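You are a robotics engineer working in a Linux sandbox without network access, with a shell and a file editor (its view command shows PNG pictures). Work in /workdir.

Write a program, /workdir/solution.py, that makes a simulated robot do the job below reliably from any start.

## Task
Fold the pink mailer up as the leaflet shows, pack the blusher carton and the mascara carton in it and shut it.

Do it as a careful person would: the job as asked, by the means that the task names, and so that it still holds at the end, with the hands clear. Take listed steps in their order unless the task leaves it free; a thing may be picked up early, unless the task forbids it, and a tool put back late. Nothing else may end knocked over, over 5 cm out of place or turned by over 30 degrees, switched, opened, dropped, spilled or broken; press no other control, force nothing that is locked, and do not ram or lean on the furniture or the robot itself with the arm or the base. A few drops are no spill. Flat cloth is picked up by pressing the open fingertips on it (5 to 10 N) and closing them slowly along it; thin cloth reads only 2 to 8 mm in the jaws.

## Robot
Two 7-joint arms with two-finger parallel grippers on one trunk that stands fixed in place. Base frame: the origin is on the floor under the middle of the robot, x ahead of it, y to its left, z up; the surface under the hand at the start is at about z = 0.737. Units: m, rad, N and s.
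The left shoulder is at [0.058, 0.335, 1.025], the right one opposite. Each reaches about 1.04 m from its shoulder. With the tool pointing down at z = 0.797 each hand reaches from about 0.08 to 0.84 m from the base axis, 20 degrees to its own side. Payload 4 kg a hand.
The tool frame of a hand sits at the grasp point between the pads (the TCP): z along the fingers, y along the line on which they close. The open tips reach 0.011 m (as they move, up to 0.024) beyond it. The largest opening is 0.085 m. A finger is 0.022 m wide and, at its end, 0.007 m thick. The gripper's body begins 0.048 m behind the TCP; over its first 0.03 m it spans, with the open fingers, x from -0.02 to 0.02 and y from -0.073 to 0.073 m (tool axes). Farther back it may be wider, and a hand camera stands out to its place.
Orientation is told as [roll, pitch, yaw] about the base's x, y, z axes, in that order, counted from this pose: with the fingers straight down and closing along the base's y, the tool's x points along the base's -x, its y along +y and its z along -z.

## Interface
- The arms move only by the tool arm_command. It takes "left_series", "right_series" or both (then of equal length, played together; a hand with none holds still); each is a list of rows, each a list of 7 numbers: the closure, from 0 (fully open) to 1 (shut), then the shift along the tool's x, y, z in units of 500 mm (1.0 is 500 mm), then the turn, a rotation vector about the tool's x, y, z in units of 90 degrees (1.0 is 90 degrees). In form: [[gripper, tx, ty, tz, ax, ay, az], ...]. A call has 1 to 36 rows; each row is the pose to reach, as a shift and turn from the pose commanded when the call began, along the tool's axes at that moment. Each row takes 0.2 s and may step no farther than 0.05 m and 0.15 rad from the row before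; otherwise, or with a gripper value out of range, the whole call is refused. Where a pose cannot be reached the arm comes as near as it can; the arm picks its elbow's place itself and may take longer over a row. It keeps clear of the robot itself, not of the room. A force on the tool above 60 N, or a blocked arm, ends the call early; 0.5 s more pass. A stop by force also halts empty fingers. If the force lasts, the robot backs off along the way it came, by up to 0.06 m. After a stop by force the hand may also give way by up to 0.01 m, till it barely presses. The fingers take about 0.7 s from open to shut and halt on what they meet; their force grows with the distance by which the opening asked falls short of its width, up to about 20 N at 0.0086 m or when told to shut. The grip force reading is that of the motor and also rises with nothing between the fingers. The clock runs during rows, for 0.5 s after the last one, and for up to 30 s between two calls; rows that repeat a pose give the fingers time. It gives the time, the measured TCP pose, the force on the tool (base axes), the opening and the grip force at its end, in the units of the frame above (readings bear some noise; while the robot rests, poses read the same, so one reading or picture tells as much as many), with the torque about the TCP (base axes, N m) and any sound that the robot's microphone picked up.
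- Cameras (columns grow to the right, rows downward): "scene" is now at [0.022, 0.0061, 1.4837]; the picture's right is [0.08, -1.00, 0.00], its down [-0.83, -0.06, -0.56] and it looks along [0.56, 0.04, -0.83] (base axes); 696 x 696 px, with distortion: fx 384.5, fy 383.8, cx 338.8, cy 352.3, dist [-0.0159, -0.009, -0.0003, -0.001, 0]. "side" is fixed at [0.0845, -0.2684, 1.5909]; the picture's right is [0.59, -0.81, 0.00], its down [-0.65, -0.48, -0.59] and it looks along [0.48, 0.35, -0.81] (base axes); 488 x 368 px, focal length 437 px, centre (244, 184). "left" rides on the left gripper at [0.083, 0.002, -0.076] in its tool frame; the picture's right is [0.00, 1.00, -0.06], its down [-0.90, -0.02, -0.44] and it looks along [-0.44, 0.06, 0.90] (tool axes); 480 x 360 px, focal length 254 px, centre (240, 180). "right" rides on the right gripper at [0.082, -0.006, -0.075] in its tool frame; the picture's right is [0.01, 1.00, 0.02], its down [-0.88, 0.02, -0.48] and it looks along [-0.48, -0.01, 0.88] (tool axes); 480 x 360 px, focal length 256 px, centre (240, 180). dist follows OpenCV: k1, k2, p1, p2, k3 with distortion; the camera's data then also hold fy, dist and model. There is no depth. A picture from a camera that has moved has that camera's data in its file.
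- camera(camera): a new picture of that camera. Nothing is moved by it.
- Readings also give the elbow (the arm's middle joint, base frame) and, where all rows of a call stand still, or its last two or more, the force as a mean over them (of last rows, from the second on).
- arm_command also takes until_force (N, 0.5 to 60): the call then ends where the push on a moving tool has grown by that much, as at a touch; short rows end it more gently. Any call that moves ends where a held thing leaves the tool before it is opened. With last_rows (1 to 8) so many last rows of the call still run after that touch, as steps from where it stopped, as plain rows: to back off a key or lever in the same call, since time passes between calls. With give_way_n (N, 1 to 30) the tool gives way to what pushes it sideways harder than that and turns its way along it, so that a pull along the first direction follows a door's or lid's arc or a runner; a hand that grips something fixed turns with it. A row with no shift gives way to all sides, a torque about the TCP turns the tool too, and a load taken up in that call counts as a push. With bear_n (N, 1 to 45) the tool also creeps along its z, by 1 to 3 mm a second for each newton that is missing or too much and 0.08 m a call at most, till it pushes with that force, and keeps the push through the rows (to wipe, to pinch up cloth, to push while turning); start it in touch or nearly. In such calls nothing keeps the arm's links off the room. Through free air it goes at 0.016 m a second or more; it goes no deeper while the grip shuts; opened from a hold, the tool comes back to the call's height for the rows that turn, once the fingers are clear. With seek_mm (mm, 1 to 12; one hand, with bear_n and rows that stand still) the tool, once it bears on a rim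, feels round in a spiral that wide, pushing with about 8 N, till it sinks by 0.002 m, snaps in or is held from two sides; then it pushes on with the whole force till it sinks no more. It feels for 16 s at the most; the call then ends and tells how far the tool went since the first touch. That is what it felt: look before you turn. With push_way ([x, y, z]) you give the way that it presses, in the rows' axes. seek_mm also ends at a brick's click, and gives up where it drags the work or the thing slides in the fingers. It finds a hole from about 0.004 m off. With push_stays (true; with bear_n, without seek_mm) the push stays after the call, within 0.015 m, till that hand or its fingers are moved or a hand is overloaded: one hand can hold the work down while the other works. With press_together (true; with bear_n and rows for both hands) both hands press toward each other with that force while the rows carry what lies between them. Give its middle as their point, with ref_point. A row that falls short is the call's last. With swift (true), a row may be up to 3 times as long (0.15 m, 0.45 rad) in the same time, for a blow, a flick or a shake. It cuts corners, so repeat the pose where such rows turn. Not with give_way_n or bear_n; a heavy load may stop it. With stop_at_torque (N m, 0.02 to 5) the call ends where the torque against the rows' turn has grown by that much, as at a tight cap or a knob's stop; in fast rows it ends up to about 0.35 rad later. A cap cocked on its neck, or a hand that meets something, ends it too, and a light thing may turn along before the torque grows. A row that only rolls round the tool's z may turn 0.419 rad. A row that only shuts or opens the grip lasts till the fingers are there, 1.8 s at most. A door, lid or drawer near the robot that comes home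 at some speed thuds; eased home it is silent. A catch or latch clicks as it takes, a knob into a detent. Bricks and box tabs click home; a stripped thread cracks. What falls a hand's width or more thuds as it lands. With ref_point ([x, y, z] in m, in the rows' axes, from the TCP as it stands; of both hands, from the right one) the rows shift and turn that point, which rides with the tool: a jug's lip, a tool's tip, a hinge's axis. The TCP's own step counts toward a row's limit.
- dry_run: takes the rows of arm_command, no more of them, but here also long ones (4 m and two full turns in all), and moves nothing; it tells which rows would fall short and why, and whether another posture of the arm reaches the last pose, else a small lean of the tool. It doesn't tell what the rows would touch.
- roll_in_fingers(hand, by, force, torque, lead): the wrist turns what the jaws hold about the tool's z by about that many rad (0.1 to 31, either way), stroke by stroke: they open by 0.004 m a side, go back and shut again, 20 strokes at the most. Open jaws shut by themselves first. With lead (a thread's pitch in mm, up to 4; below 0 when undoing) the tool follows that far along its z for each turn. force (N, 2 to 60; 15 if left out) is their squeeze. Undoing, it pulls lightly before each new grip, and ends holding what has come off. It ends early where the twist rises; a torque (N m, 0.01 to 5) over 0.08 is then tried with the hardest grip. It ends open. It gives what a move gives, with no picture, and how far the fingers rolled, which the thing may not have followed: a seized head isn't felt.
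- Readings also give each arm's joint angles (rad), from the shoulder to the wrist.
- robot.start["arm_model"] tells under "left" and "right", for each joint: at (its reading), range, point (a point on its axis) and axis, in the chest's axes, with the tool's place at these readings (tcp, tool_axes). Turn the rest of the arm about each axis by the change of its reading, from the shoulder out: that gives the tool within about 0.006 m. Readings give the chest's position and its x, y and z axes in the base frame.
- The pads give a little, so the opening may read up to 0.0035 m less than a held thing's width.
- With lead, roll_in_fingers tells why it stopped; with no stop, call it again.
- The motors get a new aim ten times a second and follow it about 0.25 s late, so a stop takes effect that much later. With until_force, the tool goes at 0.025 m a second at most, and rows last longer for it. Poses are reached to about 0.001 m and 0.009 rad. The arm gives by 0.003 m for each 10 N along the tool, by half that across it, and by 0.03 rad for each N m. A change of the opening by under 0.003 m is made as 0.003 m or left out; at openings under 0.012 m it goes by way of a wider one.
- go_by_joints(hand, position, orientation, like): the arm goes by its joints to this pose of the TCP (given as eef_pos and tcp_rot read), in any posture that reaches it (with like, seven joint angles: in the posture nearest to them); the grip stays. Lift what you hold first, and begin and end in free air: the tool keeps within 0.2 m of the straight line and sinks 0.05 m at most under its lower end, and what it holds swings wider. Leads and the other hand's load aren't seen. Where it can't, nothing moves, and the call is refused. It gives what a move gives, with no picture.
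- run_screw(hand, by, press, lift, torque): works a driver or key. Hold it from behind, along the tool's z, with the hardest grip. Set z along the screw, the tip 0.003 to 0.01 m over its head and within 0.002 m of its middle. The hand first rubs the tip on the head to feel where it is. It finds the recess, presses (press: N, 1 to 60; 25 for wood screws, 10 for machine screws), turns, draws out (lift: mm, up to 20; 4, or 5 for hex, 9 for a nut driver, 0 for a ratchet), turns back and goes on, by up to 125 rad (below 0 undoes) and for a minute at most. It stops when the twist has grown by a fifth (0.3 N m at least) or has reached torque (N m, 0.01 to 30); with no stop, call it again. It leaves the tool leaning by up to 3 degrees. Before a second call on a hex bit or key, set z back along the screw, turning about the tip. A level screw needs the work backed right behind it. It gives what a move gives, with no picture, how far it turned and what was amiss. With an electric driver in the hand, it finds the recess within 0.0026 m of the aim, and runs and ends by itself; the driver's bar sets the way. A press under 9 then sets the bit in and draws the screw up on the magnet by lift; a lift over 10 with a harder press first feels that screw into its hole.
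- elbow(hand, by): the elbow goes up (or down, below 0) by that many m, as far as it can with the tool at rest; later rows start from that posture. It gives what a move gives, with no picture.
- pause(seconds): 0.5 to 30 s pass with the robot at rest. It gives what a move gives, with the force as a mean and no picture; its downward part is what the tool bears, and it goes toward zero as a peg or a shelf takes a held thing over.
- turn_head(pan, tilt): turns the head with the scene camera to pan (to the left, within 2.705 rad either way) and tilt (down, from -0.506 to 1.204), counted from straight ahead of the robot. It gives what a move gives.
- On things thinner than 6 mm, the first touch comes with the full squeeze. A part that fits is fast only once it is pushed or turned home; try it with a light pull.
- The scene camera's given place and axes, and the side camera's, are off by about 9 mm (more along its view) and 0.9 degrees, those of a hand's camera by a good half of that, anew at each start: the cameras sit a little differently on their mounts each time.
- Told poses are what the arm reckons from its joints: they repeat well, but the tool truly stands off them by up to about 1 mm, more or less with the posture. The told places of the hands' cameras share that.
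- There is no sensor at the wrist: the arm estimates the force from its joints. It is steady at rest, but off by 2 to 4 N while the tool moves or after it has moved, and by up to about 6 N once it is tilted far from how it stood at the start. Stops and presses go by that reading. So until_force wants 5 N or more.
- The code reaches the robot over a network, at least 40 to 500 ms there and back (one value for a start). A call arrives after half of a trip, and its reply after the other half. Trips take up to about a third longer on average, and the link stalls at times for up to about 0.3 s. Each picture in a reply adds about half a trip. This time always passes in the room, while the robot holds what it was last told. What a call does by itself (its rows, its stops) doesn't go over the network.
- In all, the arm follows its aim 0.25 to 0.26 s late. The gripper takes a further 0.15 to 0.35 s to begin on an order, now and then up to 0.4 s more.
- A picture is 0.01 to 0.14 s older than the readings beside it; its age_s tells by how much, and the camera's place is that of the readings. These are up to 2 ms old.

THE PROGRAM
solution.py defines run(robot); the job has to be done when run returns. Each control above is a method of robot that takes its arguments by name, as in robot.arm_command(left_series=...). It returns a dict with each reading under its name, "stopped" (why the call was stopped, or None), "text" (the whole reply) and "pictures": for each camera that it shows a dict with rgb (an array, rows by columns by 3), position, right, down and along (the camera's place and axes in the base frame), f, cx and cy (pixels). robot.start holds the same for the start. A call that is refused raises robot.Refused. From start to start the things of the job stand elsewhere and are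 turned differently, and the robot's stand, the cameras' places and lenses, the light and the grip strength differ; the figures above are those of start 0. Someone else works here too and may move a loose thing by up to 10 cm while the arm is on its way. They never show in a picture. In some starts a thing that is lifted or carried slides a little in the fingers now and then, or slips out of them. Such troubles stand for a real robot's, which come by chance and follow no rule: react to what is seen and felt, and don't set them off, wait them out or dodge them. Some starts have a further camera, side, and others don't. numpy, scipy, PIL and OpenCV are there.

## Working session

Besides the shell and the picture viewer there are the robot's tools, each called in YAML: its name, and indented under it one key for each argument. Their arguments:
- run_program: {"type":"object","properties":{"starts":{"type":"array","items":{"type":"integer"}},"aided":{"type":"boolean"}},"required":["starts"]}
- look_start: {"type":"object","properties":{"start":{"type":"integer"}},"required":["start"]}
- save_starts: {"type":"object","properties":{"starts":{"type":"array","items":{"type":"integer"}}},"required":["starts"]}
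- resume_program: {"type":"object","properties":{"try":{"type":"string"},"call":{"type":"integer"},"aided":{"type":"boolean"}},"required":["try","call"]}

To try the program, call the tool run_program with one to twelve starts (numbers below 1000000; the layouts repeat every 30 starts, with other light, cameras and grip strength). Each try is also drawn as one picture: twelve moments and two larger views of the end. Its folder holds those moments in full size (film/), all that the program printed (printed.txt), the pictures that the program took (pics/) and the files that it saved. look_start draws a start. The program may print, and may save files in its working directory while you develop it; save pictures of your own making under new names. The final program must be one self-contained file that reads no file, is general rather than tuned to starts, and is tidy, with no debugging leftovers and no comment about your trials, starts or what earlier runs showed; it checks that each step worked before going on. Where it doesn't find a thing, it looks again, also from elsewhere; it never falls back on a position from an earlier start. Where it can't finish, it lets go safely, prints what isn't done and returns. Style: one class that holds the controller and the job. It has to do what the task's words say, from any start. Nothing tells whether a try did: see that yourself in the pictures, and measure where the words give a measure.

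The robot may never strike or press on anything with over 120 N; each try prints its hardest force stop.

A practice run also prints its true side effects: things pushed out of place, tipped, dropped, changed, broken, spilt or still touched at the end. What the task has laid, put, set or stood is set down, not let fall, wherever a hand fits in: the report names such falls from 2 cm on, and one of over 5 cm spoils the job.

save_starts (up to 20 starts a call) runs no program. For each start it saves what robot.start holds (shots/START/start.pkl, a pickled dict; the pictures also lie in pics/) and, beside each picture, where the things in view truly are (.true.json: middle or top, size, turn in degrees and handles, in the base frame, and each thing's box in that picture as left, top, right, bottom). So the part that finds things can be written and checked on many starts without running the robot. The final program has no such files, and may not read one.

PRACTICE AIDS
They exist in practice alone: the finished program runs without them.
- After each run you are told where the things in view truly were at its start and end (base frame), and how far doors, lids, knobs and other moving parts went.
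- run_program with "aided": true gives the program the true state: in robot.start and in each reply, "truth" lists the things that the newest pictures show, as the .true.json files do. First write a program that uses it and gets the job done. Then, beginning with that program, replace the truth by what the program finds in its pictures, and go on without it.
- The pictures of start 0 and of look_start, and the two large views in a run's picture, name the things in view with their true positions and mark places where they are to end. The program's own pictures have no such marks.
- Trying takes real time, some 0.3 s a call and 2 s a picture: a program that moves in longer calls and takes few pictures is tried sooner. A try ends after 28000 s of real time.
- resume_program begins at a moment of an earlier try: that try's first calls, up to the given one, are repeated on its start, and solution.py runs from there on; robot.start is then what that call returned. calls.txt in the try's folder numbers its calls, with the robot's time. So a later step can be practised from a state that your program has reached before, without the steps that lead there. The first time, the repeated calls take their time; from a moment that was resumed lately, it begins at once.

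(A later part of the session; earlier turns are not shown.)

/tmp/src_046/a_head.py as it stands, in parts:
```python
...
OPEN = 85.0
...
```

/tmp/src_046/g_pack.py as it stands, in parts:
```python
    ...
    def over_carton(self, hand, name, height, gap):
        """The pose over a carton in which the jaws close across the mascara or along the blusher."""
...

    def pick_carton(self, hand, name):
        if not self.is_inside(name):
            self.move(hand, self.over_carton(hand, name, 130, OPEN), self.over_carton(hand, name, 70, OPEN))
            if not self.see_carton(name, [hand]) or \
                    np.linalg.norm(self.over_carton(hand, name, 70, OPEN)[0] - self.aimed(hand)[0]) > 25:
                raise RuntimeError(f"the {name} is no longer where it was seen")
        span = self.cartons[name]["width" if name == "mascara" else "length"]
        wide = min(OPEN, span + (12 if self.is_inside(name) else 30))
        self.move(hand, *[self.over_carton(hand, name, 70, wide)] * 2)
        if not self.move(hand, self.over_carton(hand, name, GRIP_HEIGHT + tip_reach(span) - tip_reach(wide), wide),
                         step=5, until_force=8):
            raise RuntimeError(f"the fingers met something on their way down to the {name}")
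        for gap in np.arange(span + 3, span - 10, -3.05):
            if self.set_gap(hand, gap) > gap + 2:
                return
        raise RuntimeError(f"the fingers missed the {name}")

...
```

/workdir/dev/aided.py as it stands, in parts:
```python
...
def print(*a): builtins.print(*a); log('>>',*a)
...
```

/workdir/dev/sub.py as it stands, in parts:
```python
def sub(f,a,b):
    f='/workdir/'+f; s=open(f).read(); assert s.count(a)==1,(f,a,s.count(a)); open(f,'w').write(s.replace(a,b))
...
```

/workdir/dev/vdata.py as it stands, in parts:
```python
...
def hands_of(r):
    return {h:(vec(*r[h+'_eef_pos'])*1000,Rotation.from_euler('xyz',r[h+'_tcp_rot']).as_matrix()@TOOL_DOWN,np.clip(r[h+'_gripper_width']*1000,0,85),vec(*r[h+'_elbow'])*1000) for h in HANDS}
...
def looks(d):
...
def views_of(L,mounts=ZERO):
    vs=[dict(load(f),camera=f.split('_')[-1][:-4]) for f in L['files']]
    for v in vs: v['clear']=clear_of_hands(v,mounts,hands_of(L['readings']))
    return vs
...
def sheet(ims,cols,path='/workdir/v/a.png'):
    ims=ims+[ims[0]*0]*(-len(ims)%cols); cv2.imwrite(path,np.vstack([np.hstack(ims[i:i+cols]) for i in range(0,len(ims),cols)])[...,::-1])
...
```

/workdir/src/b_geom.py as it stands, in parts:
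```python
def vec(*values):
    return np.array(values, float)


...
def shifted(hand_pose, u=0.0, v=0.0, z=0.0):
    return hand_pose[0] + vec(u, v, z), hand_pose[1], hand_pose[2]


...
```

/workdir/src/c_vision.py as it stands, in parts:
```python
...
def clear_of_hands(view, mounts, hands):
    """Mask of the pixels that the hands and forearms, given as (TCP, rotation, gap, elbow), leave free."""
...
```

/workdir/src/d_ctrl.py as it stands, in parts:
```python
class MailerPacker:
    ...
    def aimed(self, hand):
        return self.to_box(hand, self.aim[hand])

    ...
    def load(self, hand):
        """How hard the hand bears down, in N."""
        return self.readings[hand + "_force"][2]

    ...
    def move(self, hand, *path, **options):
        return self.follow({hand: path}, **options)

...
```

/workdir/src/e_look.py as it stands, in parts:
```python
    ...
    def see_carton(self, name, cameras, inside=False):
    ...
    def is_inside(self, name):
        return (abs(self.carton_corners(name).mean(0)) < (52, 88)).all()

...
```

View /workdir/v/a.png

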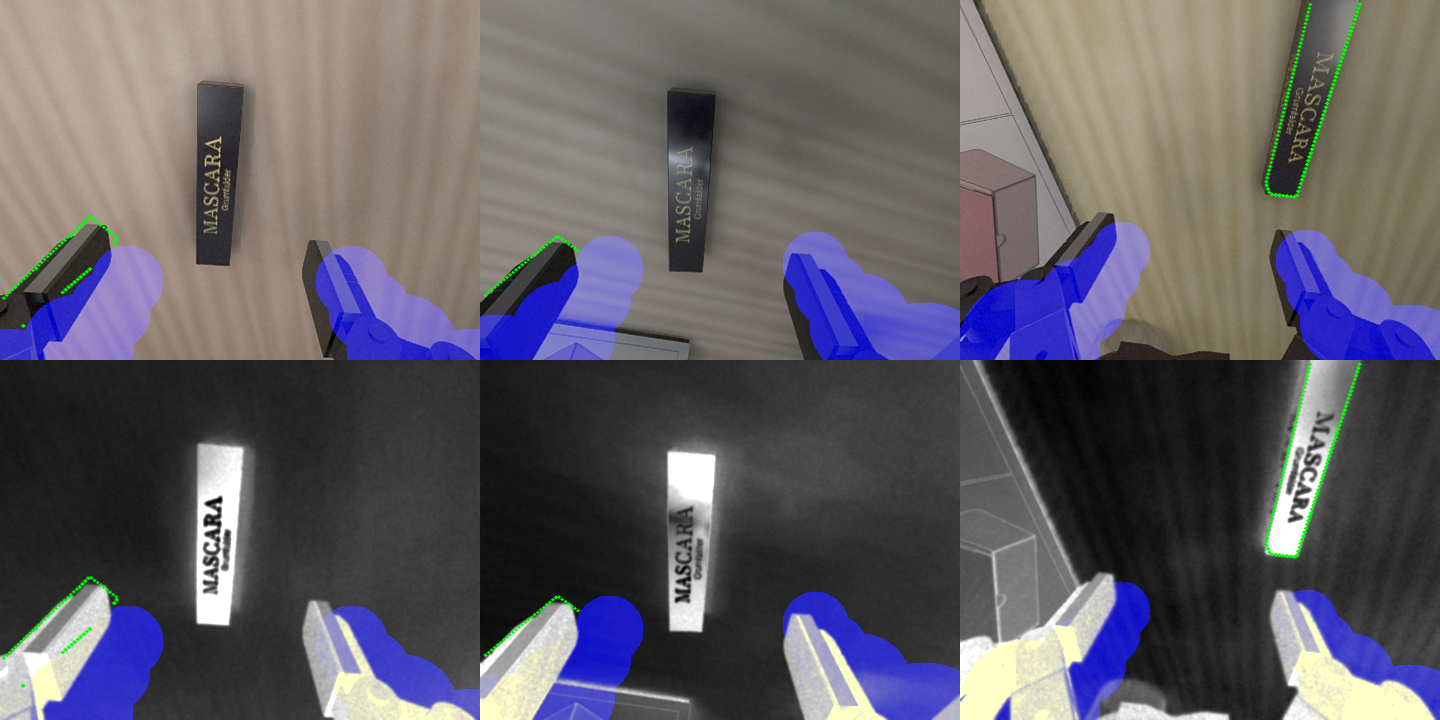

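```bash
cd /workdir; rm -f v/a.png; sed -n '283,296p' runs/048_start20/calls.txt | tr '\n' ';'; ls runs/048_start24/pics | grep png | tail -22 | tr '\n' ' '; python - <<'E'
import sys; sys.path.insert(0,'/workdir/dev')
from t_over import *
d='/workdir/runs/041_start15'; M=list(pickle.load(open(d+'/marks.pkl','rb')).values())[-1][1]['mounts']
l=[l for l in looks(d) if any('295_left' in f for f in l['files'])][0]
v=views_of(l,M)[0]; im=v['rgb'].copy(); im[v['clear']==0,2]=200
ims=[im]+[load(f'/workdir/runs/048_start20/pics/{n}.png')['rgb'] for n in ('292_left','311_left')]
F=sorted(glob.glob('/workdir/runs/048_start24/pics/*t.png'))
G=[f for f in F[-22:] if 0.93<json.load(open(f[:-4]+'.json'))['position'][2]<0.99 and json.load(open(f[:-4]+'.json'))['along'][2]<-0.85]
print(G)
ims+=[load(f)['rgb'] for f in G[-3:]]
sheet(ims,3)
E
```

```text
283 551.5 s camera;284 552.8 s arm_command;285 555.9 s arm_command;286 558.1 s arm_command;287 559.4 s arm_command;288 561.0 s arm_command;289 561.0 s camera;290 566.9 s arm_command;291 570.4 s arm_command;292 571.2 s arm_command;293 572.9 s arm_command;294 574.4 s arm_command;295 576.1 s arm_command;296 579.7 s arm_command;329_right.png 335_scene.png 338_scene.png 339_left.png 340_right.png 342_scene.png 350_scene.png 351_left.png 352_right.png 355_right.png 356_scene.png 358_scene.png 360_right.png 366_scene.png 374_right.png 376_scene.png 377_left.png 378_right.png 380_scene.png 393_scene.png 394_left.png 395_right.png Traceback (most recent call last):
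  File "<stdin>", line 4, in <module>
IndexError: list index out of range
```

View /workdir/v/a.png

```text
The path /workdir/v/a.png does not exist. Please provide a valid path.
```

```bash
cd /workdir; rm -f v/a.png; python - <<'E'
import sys; sys.path.insert(0,'/workdir/dev')
from t_over import *
d='/workdir/runs/041_start15'; M=list(pickle.load(open(d+'/marks.pkl','rb')).values())[-1][1]['mounts']
H=pickle.load(open(d+'/hist.pkl','rb')); v=dict(load(d+'/pics/295_left.png'),camera='left')
r=min([r for r in H if 'left_eef_pos' in r and r['tag']=='mascara'],key=lambda r:np.linalg.norm(hands_of(r)['left'][0]+hands_of(r)['left'][1]@(83,0,-76)-vec(*v['position'])*1000))
v['clear']=clear_of_hands(v,M,hands_of(r)); im=v['rgb'].copy(); im[v['clear']==0,2]=200
ims=[im]+[load(f'/workdir/runs/048_start20/pics/{n}.png')['rgb'] for n in ('292_left','311_left')]
ims+=[load(f'/workdir/runs/048_start24/pics/{n}.png')['rgb'] for n in ('355_right','360_right','374_right')]
sheet(ims,3)
E
cat runs/048_start24/printed.txt
```

```text
Setback: the carton slipped out of the fingers.
The mailer is folded, packed and shut.
```

View /workdir/v/a.png

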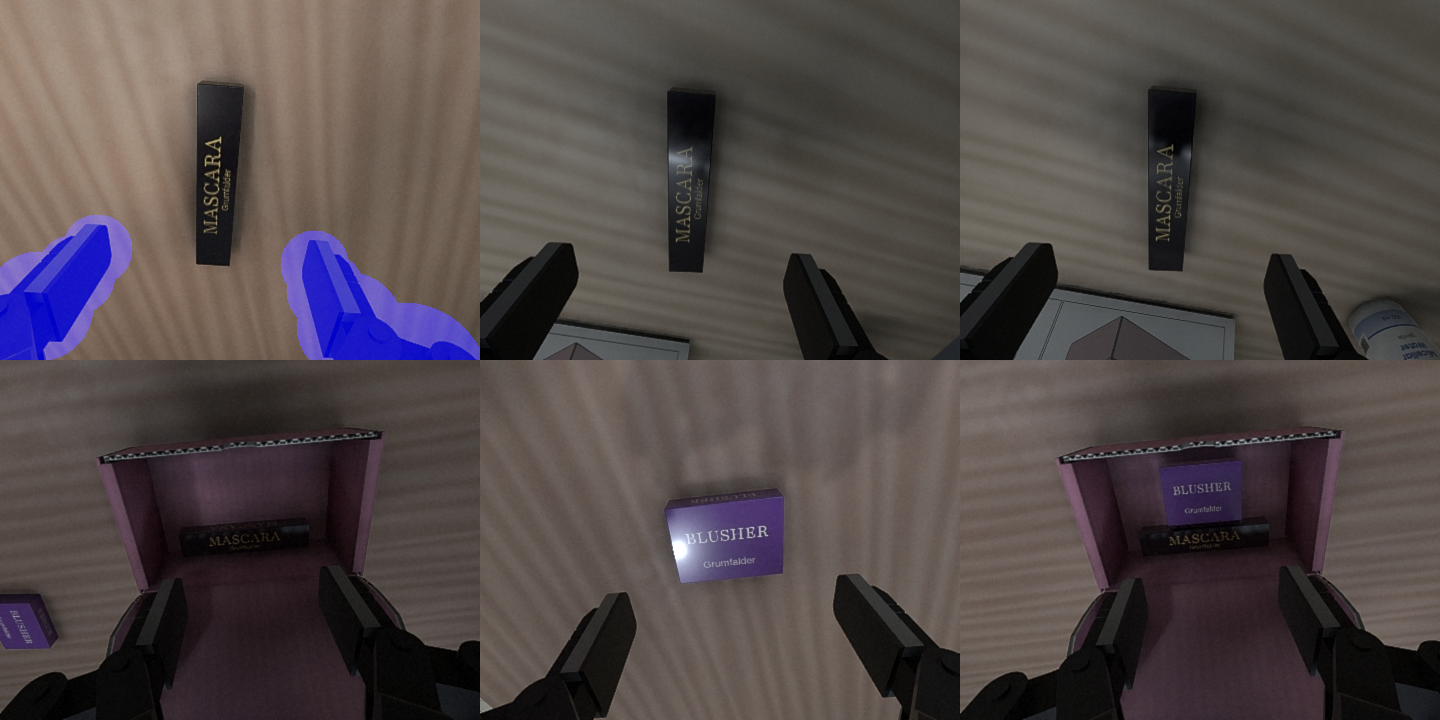

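```bash
cd /workdir; python - <<'E'
import sys; sys.path.insert(0,'dev')
from sub import *
sub('src/g_pack.py','''    def pick_carton(self, hand, name):
        if not self.is_inside(name):
            self.move(hand, self.over_carton(hand, name, 130, OPEN), self.over_carton(hand, name, 70, OPEN))
            if not self.see_carton(name, [hand]) or \\
                    np.linalg.norm(self.over_carton(hand, name, 70, OPEN)[0] - self.aimed(hand)[0]) > 25:
                raise RuntimeError(f"the {name} is no longer where it was seen")
''','''    def confirm_carton(self, hand, name):
        """Measures a carton from close above, or from aside where glare hides its edges; false if it has moved."""
        above = self.over_carton(hand, name, 70, OPEN)
        self.move(hand, shifted(above, z=60))
        for station in (above, shifted(above, -50, 40, 30), shifted(above, 0, -30, 100)):
            self.move(hand, station)
            if self.see_carton(name, [hand]):
                return np.linalg.norm(self.over_carton(hand, name, 70, OPEN)[0] - above[0]) < 25
        return False

    def pick_carton(self, hand, name):
        if not self.is_inside(name) and not self.confirm_carton(hand, name):
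            raise RuntimeError(f"the {name} is no longer where it was seen")
''')
E
cat src/f_job.py
```

```text
    # ---------------------------------------------------------------- holding the box

    def press(self, hands, spot, force):
        """Presses down on a spot from just above it; a stretched arm gives more and has to go deeper."""
        self.follow(dict.fromkeys(hands, [shifted(spot, z=-force / 2.5)]), step=5)
        if min(map(self.load, hands)) < force / 4:
            raise RuntimeError("a hand found nothing to press on")
        missing = {hand: force - self.load(hand) for hand in hands if self.load(hand) < force - 3}
        if missing:
            self.follow({hand: [shifted(self.aimed(hand), z=-missing[hand] / 1.7)] for hand in missing}, step=5)

    def bear_down(self, hand, hold, force, above):
        self.move(hand, above)
        self.confirm_box()
        self.move(hand, shifted(hold, z=14))
        self.press([hand], hold, force)

    def hold_base(self, hand):
        hold = pose((10, 92, 3.5), tool(0, -3), OPEN)
        self.bear_down(hand, hold, 20, shifted(hold, z=100))

    def hold_side_wall(self, hand, u=0, back=-3):
        hold = pose((u, 85, 42), tool(0, back), 36)
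        self.move(hand, shifted(hold, v=20, z=70), shifted(hold, z=45))
        self.confirm_box()
        self.move(hand, hold)
        if not 6 < self.set_gap(hand, 0) < 13:
            raise RuntimeError("the holding hand missed the side wall")
        self.move(hand, shifted(self.aimed(hand), z=-4))

    def hold_wall_top(self, hand):
        hold = pose((-30, 85.5, 63), tool(30), 30, (0, -15, 0))
        self.bear_down(hand, hold, 30, shifted(hold, v=25, z=66))

    def press_blank(self):
        spot = pose((-5, 139, 3), tool(spin=abs(self.box["yaw"])), 0)
        self.move_both(shifted(spot, v=25, z=100), shifted(spot, z=30))
        self.confirm_box()
        self.move_both(shifted(spot, z=12))
        self.press(HANDS, spot, 22)

    def cage_blank(self):
        """Stands the fingertips in the corners between ears and side walls, for a blank that friction won't move."""
        rotation = tool(spin=abs(self.box["yaw"]))
        u, v = (edge + tip_extent(rotation, 0, axis) for edge, axis in zip((55.5, 133.5), np.eye(3)))
        behind = None if self.box["back"] > 20 else "right" if self.box["yaw"] > 0 else "left"
        spots = {hand: pose((u if hand == behind else -u, v, -0.5), rotation, 0) for hand in HANDS}
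        self.follow({hand: [shifted(spot, v=25, z=100), shifted(spot, z=30)] for hand, spot in spots.items()})
        self.confirm_box()
        self.follow({hand: [spot] for hand, spot in spots.items()}, step=5)

    # ---------------------------------------------------------------- placing the box

    def choose_workplace(self):
        """Near where the blank lies, but within the reach of both arms and away from the cartons."""
        x, y, _ = vec(self.box["x"], self.box["y"], 0) + yawed(self.box["yaw"]) @ (50, 0, 0)
        y = np.clip(y, -35, 35)
        for carton in filter(None, self.cartons.values()):
            y = min(y, carton["y"] - 215) if carton["y"] > self.box["y"] else max(y, carton["y"] + 215)
        self.workplace = vec(min(x - 50, 510), y)

    def drag(self, hands):
        """Slides the mailer with the hands that hold it to the workplace and turns it straight."""
        holds = {hand: self.aimed(hand) for hand in hands}
        stations = []
        for place in np.linspace([self.box[key] for key in PLACE], (*self.workplace, 0), 7):
            self.box.update(zip(PLACE, place))
            stations.append({hand: self.to_base(hand, holds[hand]) for hand in hands})
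        self.follow({hand: [self.to_box(hand, station[hand]) for station in stations] for hand in hands}, step=10)
        lags = {hand: holds[hand][0] - self.reached(hand)[0] for hand in hands}
        self.follow({hand: [shifted(holds[hand], *lags[hand][:2] * 1.5)] * 3 + [holds[hand]] for hand in hands})

    def straighten(self):
        """Brings the mailer back to the workplace if it has strayed from it."""
        for attempt in range(3):
            if self.workplace is None or \
                    abs(self.box["yaw"]) < 4.5 and np.linalg.norm(self.workplace - (self.box["x"], self.box["y"])) < 20:
                return
            hands = self.locked[:1]
            if hands and self.box["lid"] < 10:
                self.hold_side_wall(hands[0], -20, -8)
            elif attempt and self.box["front"] < 20:
                self.cage_blank()
            elif attempt < 2 and max(self.box[hand + " outer"] for hand in HANDS) < 20:
                self.press_blank()
            else:
                return
            self.drag(hands or HANDS)
            self.withdraw()
            self.look()

    # ---------------------------------------------------------------- folding

    def catch_edge(self, hand, edge, outwards, corner, rolled, roll):
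        """Presses an inner pad on a flat panel's edge and rolls it, so that it takes the edge up."""
        def at(offset, angle, height):
            return grounded(pose(vec(*edge) + offset * outwards, rolled(angle), OPEN, corner), height)

        push = -8 - self.tries / 2
        self.move(hand, at(7, 0, 14))
        self.move(hand, *[at(7, 0, -1)] * 3, at(push, 0, -1), step=5)
        rise = np.clip(lowest(self.reached(hand)), 0, 3)
        if (self.reached(hand)[0] - at(0, 0, 0)[0]) @ outwards > 3.5:
            # The pad has met the table's own edge.
            self.move(hand, at(12, 0, -0.5), at(12, 0, 2), at(push, 0, 2), step=5)
        elif rise > 1:
            # The push bends a stretched arm upwards, off the edge.
            self.move(hand, at(5, 0, -1), at(0, 0, -1.5), at(push, 0, -1 - rise), step=5)
        self.move(hand, *[at(push - part, roll * part, -rise) for part in (0.25, 0.5, 0.75, 1)], turn=2.6)

    def fold_back_wall(self, hand):
        pad = -OPEN / 2
        hold = pose((-34, 50, 5.5), tool(0, -14), OPEN)
        self.follow({hand: [pose((170, 86, 90), tool(0, 3, 90, 14), OPEN)], OTHER[hand]: [shifted(hold, z=90)]})
        self.bear_down(OTHER[hand], hold, 22, shifted(hold, z=80))
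        self.catch_edge(hand, (207, 84, 0), vec(cosd(19.6), sind(19.6), 0), (11, pad, 0),
                        lambda roll: tool(roll, 3 + roll / 10, 90, 14), 30)
        lift = [pose(lid_point(wall, lid, 87.5, 100, -1.5) - vec(press, 0, 9),
                     tool(30, 6, 90, 3 + np.degrees(np.arctan(0.355 * cosd(lid)))), OPEN, (-11, pad, 0))
                for wall, lid, press in ((6, 10, 6), (12, 20, 6), (19, 30, 5), (33, 45, 4), (48, 60, 3),
                                         (63, 75, 2), (75, 87, 0), (84, 96, 0))]
        grip = tool(30, 0, 90)
        self.move(hand, *lift, *[pose(lid_point(86, 93, 56, 102, -2), grip, gap, (0, -gap / 2, 0))
                                 for gap in (85, 85, 75, 65, 55, 45, 35, 25, 15, 15)], step=11)

        def by_lid(wall, lid=90, gap=0):
            return pose(lid_point(wall, lid, 56, 102), grip, gap)

        self.move(hand, *[by_lid(88)] * 3)
        if self.measured(hand)[2] < 1.2:
            raise RuntimeError("the lid did not come up between the fingers")
        self.move(hand, *map(by_lid, (110, 125, 135, 145, 152, 158)), step=7)
        self.wait(20)
        self.move(hand, *map(by_lid, (145, 135, 120, 105)), step=9)
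        self.move(hand, *[by_lid(100, 80, 80)] * 2, shifted(by_lid(100, 80, 80), 10, 40, 70), step=15)

    def fold_front_wall(self, hand):
        pad = OPEN / 2
        hold = pose((27, 32, 5.5), tool(30, -4), 0)
        above = pose((-80, 30, 80), tool(0, -3, 90, 5), OPEN)
        self.follow({hand: [shifted(above, 10, 70, 100), above],
                     OTHER[hand]: [shifted(hold, -15, 70, 150), shifted(hold, 0, 30, 80)]})
        self.bear_down(OTHER[hand], hold, 26, shifted(hold, 0, 15, 60))
        self.catch_edge(hand, (-114, 18, 0), vec(-1, 0, 0), (11, pad, 0),
                        lambda roll: tool(roll, -3 - roll / 5, 90, 6), 28)
        lean = tool(28, -6, 90, -4)

        def outside(angle, along):
            return chain((-51.5, 35, 1.5), (along, 180 - angle), (1.5, 270 - angle))

        def push(angle):
            return pose(outside(angle, 50), lean, 20, (-11, 10, 0))

        self.move(hand, *[pose(outside(angle, 62.5) + vec(press, 0, -9), lean, OPEN, (-11, pad, 0))
                          for angle, press in ((12, 10), (25, 10), (40, 9), (55, 7), (70, 6))], step=8, turn=2.6)
        self.set_gap(hand, 20)
        self.move(hand, *map(push, (115, 130, 140, 150, 159)), step=8)
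        self.wait(20)
        self.move(hand, *map(push, (148, 135, 120, 105, 90)), shifted(push(80), -5, 0, 30),
                  shifted(push(80), -10, 20, 60), step=14)

    def sweep(self, hand, hinge, inwards, lean, height, lever, peak, seconds):
        """Sweeps a panel that stands out to the side round its hinge, far enough for it to stay square."""
        def touch(angle):
            along = vec(0, cosd(angle), 0) + inwards * sind(angle)
            normal = vec(0, sind(angle), 0) - inwards * cosd(angle)
            tip = hinge + along * (lever + 4 * max(0, 1 - angle / 90)) + normal * (1.5 + tip_extent(lean, 0, normal))
            return pose((tip[0], tip[1], height or tip[2]), lean, 0)

        self.move(hand, *map(touch, np.linspace(0, peak, 11)), step=13)
        self.wait(seconds)
        self.move(hand, *map(touch, (140, 120, 100, 80, 60)), step=20)

    def fold_ear(self, hand, end):
        """End is 1 for the back wall's ear and -1 for the front wall's."""
        lean = tool(45, -4 if end > 0 else 8)
        self.move(hand, pose((end * 70, 165, 85), lean, 0), pose((end * 95, 155, 38), lean, 0),
                  pose((end * 95, 122, 19), lean, 0), step=30)
        self.sweep(hand, vec(end * 52, 84.7, 17), vec(-end, 0, 0), lean, 17, 33, 155, 3)
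        self.move(hand, shifted(self.aimed(hand), v=30, z=70))

    def square_wall(self, hand, end):
        """Takes a folded ear and pulls its wall upright by it."""
        def by_ear(wall, gap):
            ear = chain((51.5, 85.5, 1.5), (30, wall), (30, wall + 90)) * (end, 1, 1)
            return with_gap(pose(ear, tool(0, -6 - end * (wall - 80)), 44), gap)

        self.move(hand, shifted(by_ear(80, 44), z=50), by_ear(80, 44))
        if self.set_gap(hand, 0) < 1.2:
            raise RuntimeError("an ear is not folded in")
        self.move(hand, by_ear(93, 0), turn=4)
        self.box["back" if end > 0 else "front"] = 89
        self.set_gap(hand, 44)
        self.move(hand, shifted(self.aimed(hand), z=55))

    def raise_side_wall(self, hand):
        """Shovels the side wall up till it meets the ears, and bends the inner wall over."""
        pad = OPEN / 2

        def push(outer, fold, along, out=24, gap=28, back=0):
            return pose(side_point(outer, fold, along, -25), tool(out, back), gap, (0, gap / 2, 0))

        under = push(18, 42, 32, 32, OPEN)
        if self.box[hand + " outer"] + self.box[hand + " top"] > 30:
            way = [shifted(under, v=60, z=70), shifted(under, v=60, z=-15), shifted(under, z=-15)]
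        else:
            self.move(hand, pose((-22, 186, 90), tool(3, 0, 0, 5), OPEN))
            self.catch_edge(hand, (-37, 220, 0), vec(0, 1, 0), (11, pad, 0),
                            lambda roll: tool(3 + roll / 10, roll, 0, 5), 28)
            way = [pose(side_point(outer, fold, 62.3, -18) - vec(0, press, 0), tool(out, back, 0, -back / 7), OPEN,
                        (-11, pad, -depth))
                   for outer, fold, press, out, back, depth in ((2, 8, 7, 6, 28, 10), (5, 15, 6, 8, 28, 10),
                                                                (8, 28, 5, 16, 22, 12), (11, 38, 3, 28, 10, 18))]
        self.move(hand, *way, under, push(35, 40, 30, 30, OPEN), push(50, 40, 32, 26, OPEN), push(62, 40, 34, 24, OPEN),
                  step=10)
        self.set_gap(hand, 28)
        self.move(hand, push(90, 45, 38), push(92, 65, 42), push(92, 80, 44), push(92, 92, 44), step=8)
        self.wait(4)
        self.move(hand, push(80, 80, 46), push(65, 68, 48), push(50, 55, 51), shifted(push(42, 45, 51), v=10, z=30),
                  step=20)

    def roll_inner_wall(self, hand):
        """Rolls the inner wall down over the ears, squeezes it home and presses its tab into the base."""
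        def pushing(v, z, out):
            return pose((0, v, z), tool(out), 42, (0, 21, 0))

        def astride(out, depth, gap):
            return pose((0, 91, 65), tool(out), gap, (0, gap / 2, -depth))

        def squeezing(out, width, gap=0):
            return pose((0, 90 - width / 2, 50), tool(out), gap, (0, 0, -37))

        self.move(hand, pushing(200, 130, 45), pushing(195, 90, 45), pushing(180, 36, 45), step=25)
        self.move(hand, pushing(135, 37, 45), pushing(110, 46, 45), pushing(96, 50, 40), pushing(89, 51, 30), step=9)
        self.move(hand, *[astride(out, 15, 40) for out in (22, 15, 7, 0)],
                  *[astride(0, depth, gap) for depth, gap in ((18, 36), (22, 32), (28, 29)) for _ in range(2)],
                  astride(0, 50, 29), step=6, turn=4)
        self.wait(6)
        self.move(hand, *[squeezing(0, 27)] * 3, *[squeezing(0, 10)] * 3, step=6)
        for _ in range(3):
            if self.measured(hand)[2] > 12.5:
                # Rocking the jaws outwards as they close lifts the tab over the base, on which it has jammed.
                self.move(hand, *[squeezing(0, 30, 34)] * 3, squeezing(-9, 33, 34), *[squeezing(-9, 27)] * 4,
                          squeezing(0, 10), squeezing(4, 5), *[squeezing(0, 10)] * 2, turn=2.5)
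        if self.measured(hand)[2] > 12.5:
            raise RuntimeError("the inner wall jams")
        # Borne down on the base, the tab drops into its slot as the wall springs back from the squeeze.
        self.move(hand, shifted(squeezing(0, 10), z=-5), step=3)
        self.set_gap(hand, 30)
        top = pose((0, 83, 66.5), tool(), 0)
        self.move(hand, pose((0, 85, 85), tool(), 30), *[shifted(top, z=18)] * 2, shifted(top, z=10))
        clicks = self.clicks
        for force in (24, 34):
            if self.clicks == clicks:
                self.press([hand], top, force)
        self.move(hand, shifted(top, z=30))

    def raise_lid(self, hand):
        """Pushes the lid up from behind so that it rests nearly upright, where the hands reach it."""
        def behind(lid):
            return pose(lid_point(90, lid, 157, 30, -1.5), tool(12, -10, 90), 62, (0, -31, -20))

        start = behind(self.box["back"] + self.box["lid"] - 7)
        self.hold_side_wall(OTHER[hand], -20, -8)
        self.move(hand, shifted(start, 0, 110, 70), shifted(start, z=65), start)
        self.move(hand, *map(behind, (70, 82, 93)), step=12)
        self.wait(2)
        self.move(hand, behind(80), behind(68), shifted(behind(68), z=55), shifted(behind(68), 0, 110, 60), step=20)

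    def pinch_lid(self, hand, along):
        lid = self.box["back"] + self.box["lid"]
        grip = pose(lid_point(self.box["back"], lid, along, 48), tool(25, 90 - lid, 90), 50)
        clear = drawn_back(grip, 175 - along)
        self.move(hand, shifted(clear, v=60), clear)
        self.confirm_box()
        self.move(hand, grip, step=15)
        if not 1.2 < self.set_gap(hand, 0) < 6:
            raise RuntimeError("the fingers missed the lid")
        return clear

    def fold_wing(self, hand):
        clear = self.pinch_lid(OTHER[hand], 87)
        lid = self.box["back"] + self.box["lid"]
        hinge, inwards = lid_point(self.box["back"], lid, 58, 77), vec(-sind(lid), 0, cosd(lid))
        behind = pose(hinge + vec(0, 38, 0) - 36 * inwards, tool(45), 0)
        self.move(hand, shifted(behind, v=60, z=20), behind)
        self.sweep(hand, hinge, inwards, tool(45), None, 36, 162, 4)
        self.move(hand, shifted(self.aimed(hand), v=60, z=10))
        self.set_gap(OTHER[hand], 50)
        self.move(OTHER[hand], clear, shifted(clear, v=70, z=10))

    def fold_flap(self, hand):
        rest = self.box["back"] + self.box["lid"]

        def by_flap(lid, fold, gap=0):
            return pose(flap_point(lid, fold, 22, 48), tool(25, 90 - lid - fold, 90), gap)

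        self.hold_side_wall(OTHER[hand], -20, -8)
        self.pinch_lid(hand, 124)
        self.move(hand, *[by_flap(rest + (26 - rest) * part, 88 * part) for part in np.linspace(0.1, 1, 10)])
        self.wait(4)
        self.move(hand, *[by_flap(26 + 30 * part, 88 - 42 * part) for part in np.linspace(0.25, 1, 4)])
        self.set_gap(hand, 60)
        self.move(hand, drawn_back(self.aimed(hand), 60))

    def tuck_lid(self, hand):
        """Swings the lid over by its flap, steers the flap in behind the front wall and presses the lid down."""
        gap, v = 62, -8

        def on_flap(lid, fold, forwards=0, clear=0):
            outer = FINGER if lid + fold < 180 else 0
            return pose(flap_point(lid, fold, 36 + outer, v, -1.5 - clear), tool(8, -forwards, 90), gap,
                        (0, gap / 2 + outer, 0))

        def on_lid(u, z):
            return pose((u, v, z), tool(8, 0, 90), gap, (0, -gap / 2, 0))

        now = self.box["back"] + self.box["lid"]
        stages = [stage for stage in ((75, 60, 5), (95, 68), (115, 80), (130, 98), (140, 112, 2), (147, 119, 7),
                                      (152, 119, 12), (156, 117, 15)) if stage[0] > now - 3]
        if len(stages) > 2:
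            start = on_flap(now, self.box["flap"], 10 if now < 75 else 0, 18)
            self.hold_wall_top(OTHER[hand])
            self.move(hand, shifted(start, -15, 110, 70), shifted(start, z=55), start)
            self.move(hand, *[on_flap(*stage) for stage in stages], step=11)
            self.move(hand, on_lid(0, 80), on_lid(-25, 88), step=7)
            self.withdraw([OTHER[hand]])
        else:
            self.move(hand, on_lid(-25, 160), on_lid(-25, 110))
        self.move(hand, on_lid(-30, 72), on_lid(-31, 58), step=4)
        self.wait(5)
        self.move(hand, on_lid(-32, 80), step=8)
```

```bash
cd /workdir; cat src/b_geom.py src/c_model.py src/d_ctrl.py
```

```text
def vec(*values):
    return np.array(values, float)


def sind(angle):
    return np.sin(np.radians(angle))


def cosd(angle):
    return np.cos(np.radians(angle))


def turned(axis, angle):
    """Rotation matrix about a unit axis."""
    return cv2.Rodrigues(vec(*axis) * np.radians(angle))[0]


def yawed(angle):
    return turned((0, 0, 1), angle)


def tool(out=0.0, back=0.0, spin=0.0, yaw=0.0):
    """Fingers down, spun about themselves, with the wrist leaning outwards and towards the lid."""
    return yawed(yaw) @ turned((0, 1, 0), back) @ turned((1, 0, 0), -out) @ yawed(spin) @ TOOL_DOWN


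def tip_reach(gap):
    """How far the fingertips stand beyond the TCP."""
    return np.sqrt(57.5 ** 2 - (gap / 2 - 5.5) ** 2) - 33.0


def pose(point, rotation, gap, feature=(0, 0, 0)):
    """The pose that puts a feature of the fingers (tool axes, from between the tips) on a point."""
    return vec(*point) - rotation @ vec(*feature), rotation, gap


def shifted(hand_pose, u=0.0, v=0.0, z=0.0):
    return hand_pose[0] + vec(u, v, z), hand_pose[1], hand_pose[2]


def drawn_back(hand_pose, distance):
    return shifted(hand_pose, *(-distance * hand_pose[1][:, 2]))


def with_gap(hand_pose, gap):
    """The same TCP with another jaw gap."""
    return drawn_back(hand_pose, tip_reach(hand_pose[2]) - tip_reach(gap))[:2] + (gap,)


def tip_extent(rotation, gap, direction):
    """How far the corners of the fingertips stand out along a direction."""
    return 11 * abs(direction @ rotation[:, 0]) + (gap / 2 + FINGER) * abs(direction @ rotation[:, 1])


def lowest(hand_pose):
    return hand_pose[0][2] - tip_extent(*hand_pose[1:], vec(0, 0, 1))


def grounded(hand_pose, height):
    return shifted(hand_pose, z=height - lowest(hand_pose))


def chain(start, *links):
    """End of a run of (length, direction) links in the u-z plane; direction 0 is u, 90 is up."""
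    return vec(*start) + sum(length * vec(cosd(way), 0, sind(way)) for length, way in links)


def lid_point(wall, lid, along, v, inwards=0.0):
    """A point of the lid, given the directions of the back wall and of the lid."""
    return chain((51.5, v, 1.5), (62.5, wall), (along, lid), (inwards, lid + 90))


def flap_point(lid, fold, along, v, inwards=0.0):
    return chain(lid_point(90, lid, 99.5, v), (along, lid + fold), (inwards, lid + fold + 90))


def side_point(outer, fold, along, u):
    """A point on the outside of the left inner wall."""
    v, _, z = chain((88, 0, 1.5), (63.5, outer), (6.2, outer + max(fold / 2, fold - 13)),
                    (along, outer + fold), (-1.5, outer + fold + 90))
    return vec(u, v, z)


def blank_panels():
    """The die cut: name -> (parent panel, point on the hinge, hinge axis, outline), all lying flat."""
    def whole(*half):
        return list(half) + [(u, -v) for u, v in reversed(half)]

    panels = {
        "base": (None, (0, 0), (0, 0), whole((-51.5, 88), (51.5, 88))),
        "front": ("base", (-51.5, 0), (0, 1),
                  whole((-51.5, 84.7), (-114, 84.7), (-114, 11), (-108.5, 9.5), (-104.5, 5.5), (-103, 0.1))),
        "back": ("base", (51.5, 0), (0, -1), whole((51.5, 84.7), (114, 84.7))),
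        "lid": ("back", (114, 0), (0, -1), whole((114, 77), (213.5, 77))),
        "flap": ("lid", (213.5, 0), (0, -1), whole((213.5, 72.5), (252, 72.5), (261, 70), (268, 63), (271, 54))),
    }
    ear = vec((55, 84.7), (55, 127), (59, 131), (97, 131), (110.5, 108), (112, 84.7))
    wing = [(116, 77), (118, 87), (122.5, 97), (129, 106), (139, 116), (150, 124.5), (161, 131), (190.5, 131),
            (209.5, 77)]
    inner = [(-50, 157.7), (50, 157.7), (46, 220), (9, 220), (8, 222.5), (-8, 222.5), (-9, 220), (-46, 220)]
    for side, sign in zip(HANDS, (1, -1)):
        for name, parent, outline in (("front ear", "front", ear * (-1, 1)), ("back ear", "back", ear),
                                      ("wing", "lid", wing),
                                      ("outer", "base", [(-53, 88), (53, 88), (53, 151.5), (-53, 151.5)]),
                                      ("top", side + " outer", [(-50, 151.5), (50, 151.5), (50, 157.7), (-50, 157.7)]),
                                      ("inner", side + " top", inner)):
            panels[f"{side} {name}"] = parent, (0, sign * outline[0][1]), (sign, 0), vec(*outline) * (1, sign)
    return {name: (parent, vec(*hinge, 1.5), vec(*axis, 0), vec(*outline))
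            for name, (parent, hinge, axis, outline) in panels.items()}


PANELS = blank_panels()
HINGES = list(PANELS)[1:]

class MailerPacker:
    """The controller and the job. A step that goes wrong raises RuntimeError."""

    def __init__(self, robot):
        self.robot = robot
        self.setbacks = RuntimeError, ValueError, cv2.error, robot.Refused
        self.readings = robot.start
        self.aim = {hand: self.measured(hand) for hand in HANDS}
        self.clicks = 0
        self.box = {"x": 420.0, "y": 0.0, "z": 740.0, "yaw": 0.0, **dict.fromkeys(HINGES, 0.0)}
        self.locked = []
        self.cartons = {}
        self.mounts = dict.fromkeys(MOUNTS, 0.0)
        self.workplace = None
        self.tries = 0

    # ---------------------------------------------------------------- moving

    def call(self, control, **arguments):
        reply = getattr(self.robot, control)(**arguments)
        if "left_eef_pos" in reply:
            self.readings = reply
        self.clicks += len(re.findall(r"heard:.*click", reply["text"]))
        return reply

    def measured(self, hand):
        """TCP, rotation and jaw gap in the base frame."""
        rotation = Rotation.from_euler("xyz", self.readings[hand + "_tcp_rot"]).as_matrix() @ TOOL_DOWN
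        gap = np.clip(self.readings[hand + "_gripper_width"] * 1000, 0, OPEN)
        return vec(*self.readings[hand + "_eef_pos"]) * 1000, rotation, gap

    def box_frame(self, hand):
        return vec(self.box["x"], self.box["y"], self.box["z"]), yawed(self.box["yaw"]) @ MIRROR[hand]

    def to_base(self, hand, hand_pose):
        origin, axes = self.box_frame(hand)
        tcp, rotation, gap = drawn_back(hand_pose, tip_reach(hand_pose[2]))
        return origin + axes @ tcp, axes @ rotation @ MIRROR[hand], gap

    def to_box(self, hand, tcp_pose):
        origin, axes = self.box_frame(hand)
        tip, rotation, gap = drawn_back(tcp_pose, -tip_reach(tcp_pose[2]))
        return axes.T @ (tip - origin), axes.T @ rotation @ MIRROR[hand], gap

    def aimed(self, hand):
        return self.to_box(hand, self.aim[hand])

    def reached(self, hand):
        return self.to_box(hand, self.measured(hand))

    def load(self, hand):
        """How hard the hand bears down, in N."""
        return self.readings[hand + "_force"][2]

    def rows_along(self, paths, step, turn):
        """Cuts the hands' paths into short steps that stay in time and sink slowly near the work."""
        last = {hand: self.aimed(hand) for hand in paths}
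        rows = {hand: [] for hand in paths}
        for index in range(max(map(len, paths.values()))):
            goal = {hand: path[min(index, len(path) - 1)] for hand, path in paths.items()}
            twist = {hand: Rotation.from_matrix(last[hand][1].T @ goal[hand][1]).as_rotvec() for hand in paths}
            count = 1
            for hand in paths:
                count = max(count, np.linalg.norm(goal[hand][0] - last[hand][0]) / step,
                            np.degrees(np.linalg.norm(twist[hand])) / turn, abs(goal[hand][2] - last[hand][2]) / 20)
            stride, part = 1 / np.ceil(count - 1e-6), 0.0
            while part < 1 - 1e-6:
                advance = min(stride, 1 - part)
                for hand in paths:
                    drop = lowest(last[hand]) - lowest(goal[hand])
                    if drop > 10:
                        advance = min(advance, max(10, lowest(last[hand]) - part * drop - SLOW_BELOW) / drop)
                part += advance
                for hand in paths:
                    (tip, rotation, gap), end = last[hand], goal[hand]
                    rows[hand].append(self.to_base(hand, (tip + (end[0] - tip) * part,
                                                          rotation @ cv2.Rodrigues(twist[hand] * part)[0],
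                                                          gap + (end[2] - gap) * part)))
            last = goal
        return rows

    def series(self, hand, rows):
        start, axes, _ = self.aim[hand]
        return [np.r_[np.clip(1 - gap / OPEN, 0, 1), axes.T @ (tcp - start) / 500,
                      Rotation.from_matrix(axes.T @ rotation).as_rotvec() / (np.pi / 2)].tolist()
                for tcp, rotation, gap in rows]

    def follow(self, paths, step=38, turn=8, carrying=False, **options):
        """Plays the hands' paths together. Returns False where a touch or a lost load ended them."""
        rows = self.rows_along(paths, step, turn)
        while any(rows.values()):
            batch = {hand: rest[:36] for hand, rest in rows.items()}
            reply = self.call("arm_command", **options,
                              **{hand + "_series": self.series(hand, part) for hand, part in batch.items()})
            stop = reply["stopped"]
            short = [hand for hand in batch if hand + " hand out of reach" in reply["text"]]
            ended = re.search(r"row (\d+)", reply["text"]) if stop or short else None
            done = int(ended.group(1)) if ended else 36
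            self.aim.update({hand: part[:done][-1] for hand, part in batch.items()})
            rows = {hand: rest[done:] for hand, rest in rows.items()}
            if stop:
                rows = {hand: [self.aim[hand]] + rows.get(hand, []) for hand in HANDS}
                self.adopt_measured(HANDS)
                # A panel that swings off the pads also counts as a lost load and slackens both hands.
                lost = "left the tool" in stop
                if lost and carrying or "as was asked" in stop:
                    return False
                if not lost:
                    raise RuntimeError(stop)
            elif short:
                missed = max(np.linalg.norm(self.reached(hand)[0] - self.aimed(hand)[0]) for hand in short)
                aloft = min(lowest(self.aimed(hand)) for hand in short) > SLOW_BELOW
                self.adopt_measured(short)
                if missed > (70 if aloft else 15):
                    raise RuntimeError("a hand could not reach its pose")
            if (stop or short) and any(rows.values()):
                rows = self.rows_along({hand: [self.to_box(hand, row) for row in rest]
                                        for hand, rest in rows.items()}, 40, 8.5)
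        return True

    def adopt_measured(self, hands=HANDS):
        for hand in hands:
            self.aim[hand] = self.measured(hand)[:2] + (self.aim[hand][2],)

    def move(self, hand, *path, **options):
        return self.follow({hand: path}, **options)

    def move_both(self, *path, **options):
        return self.follow(dict.fromkeys(HANDS, path), **options)

    def set_gap(self, hand, gap):
        """Works the jaws with the TCP at rest and returns the gap that they reach."""
        self.move(hand, *[with_gap(self.aimed(hand), gap)] * 4)
        return self.measured(hand)[2]

    def wait(self, seconds):
        self.call("pause", seconds=seconds)

    def watch_pose(self, hand):
        """Beside the mailer, within easy reach, with the hand's camera on it."""
        unturn = MIRROR[hand] @ yawed(-self.box["yaw"]) @ MIRROR[hand]
        return pose(unturn @ (max(0, 370 - self.box["x"]), 190, 190), unturn @ tool(35), 0)

    def withdraw(self, hands=HANDS):
        """Draws the hands out of the work along their fingers and takes them to where they watch it."""
        paths = {}
        for hand in hands:
            if self.measured(hand)[2] > self.aim[hand][2] + 2.2:
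                self.set_gap(hand, min(OPEN, self.measured(hand)[2] + 25))
            now = shifted(self.aimed(hand), z=max(0, self.load(hand) - 4) / 2)
            paths[hand] = [now, drawn_back(now, max(0, 90 - lowest(now)) / abs(now[1][2, 2])), self.watch_pose(hand)]
        self.follow(paths)
```

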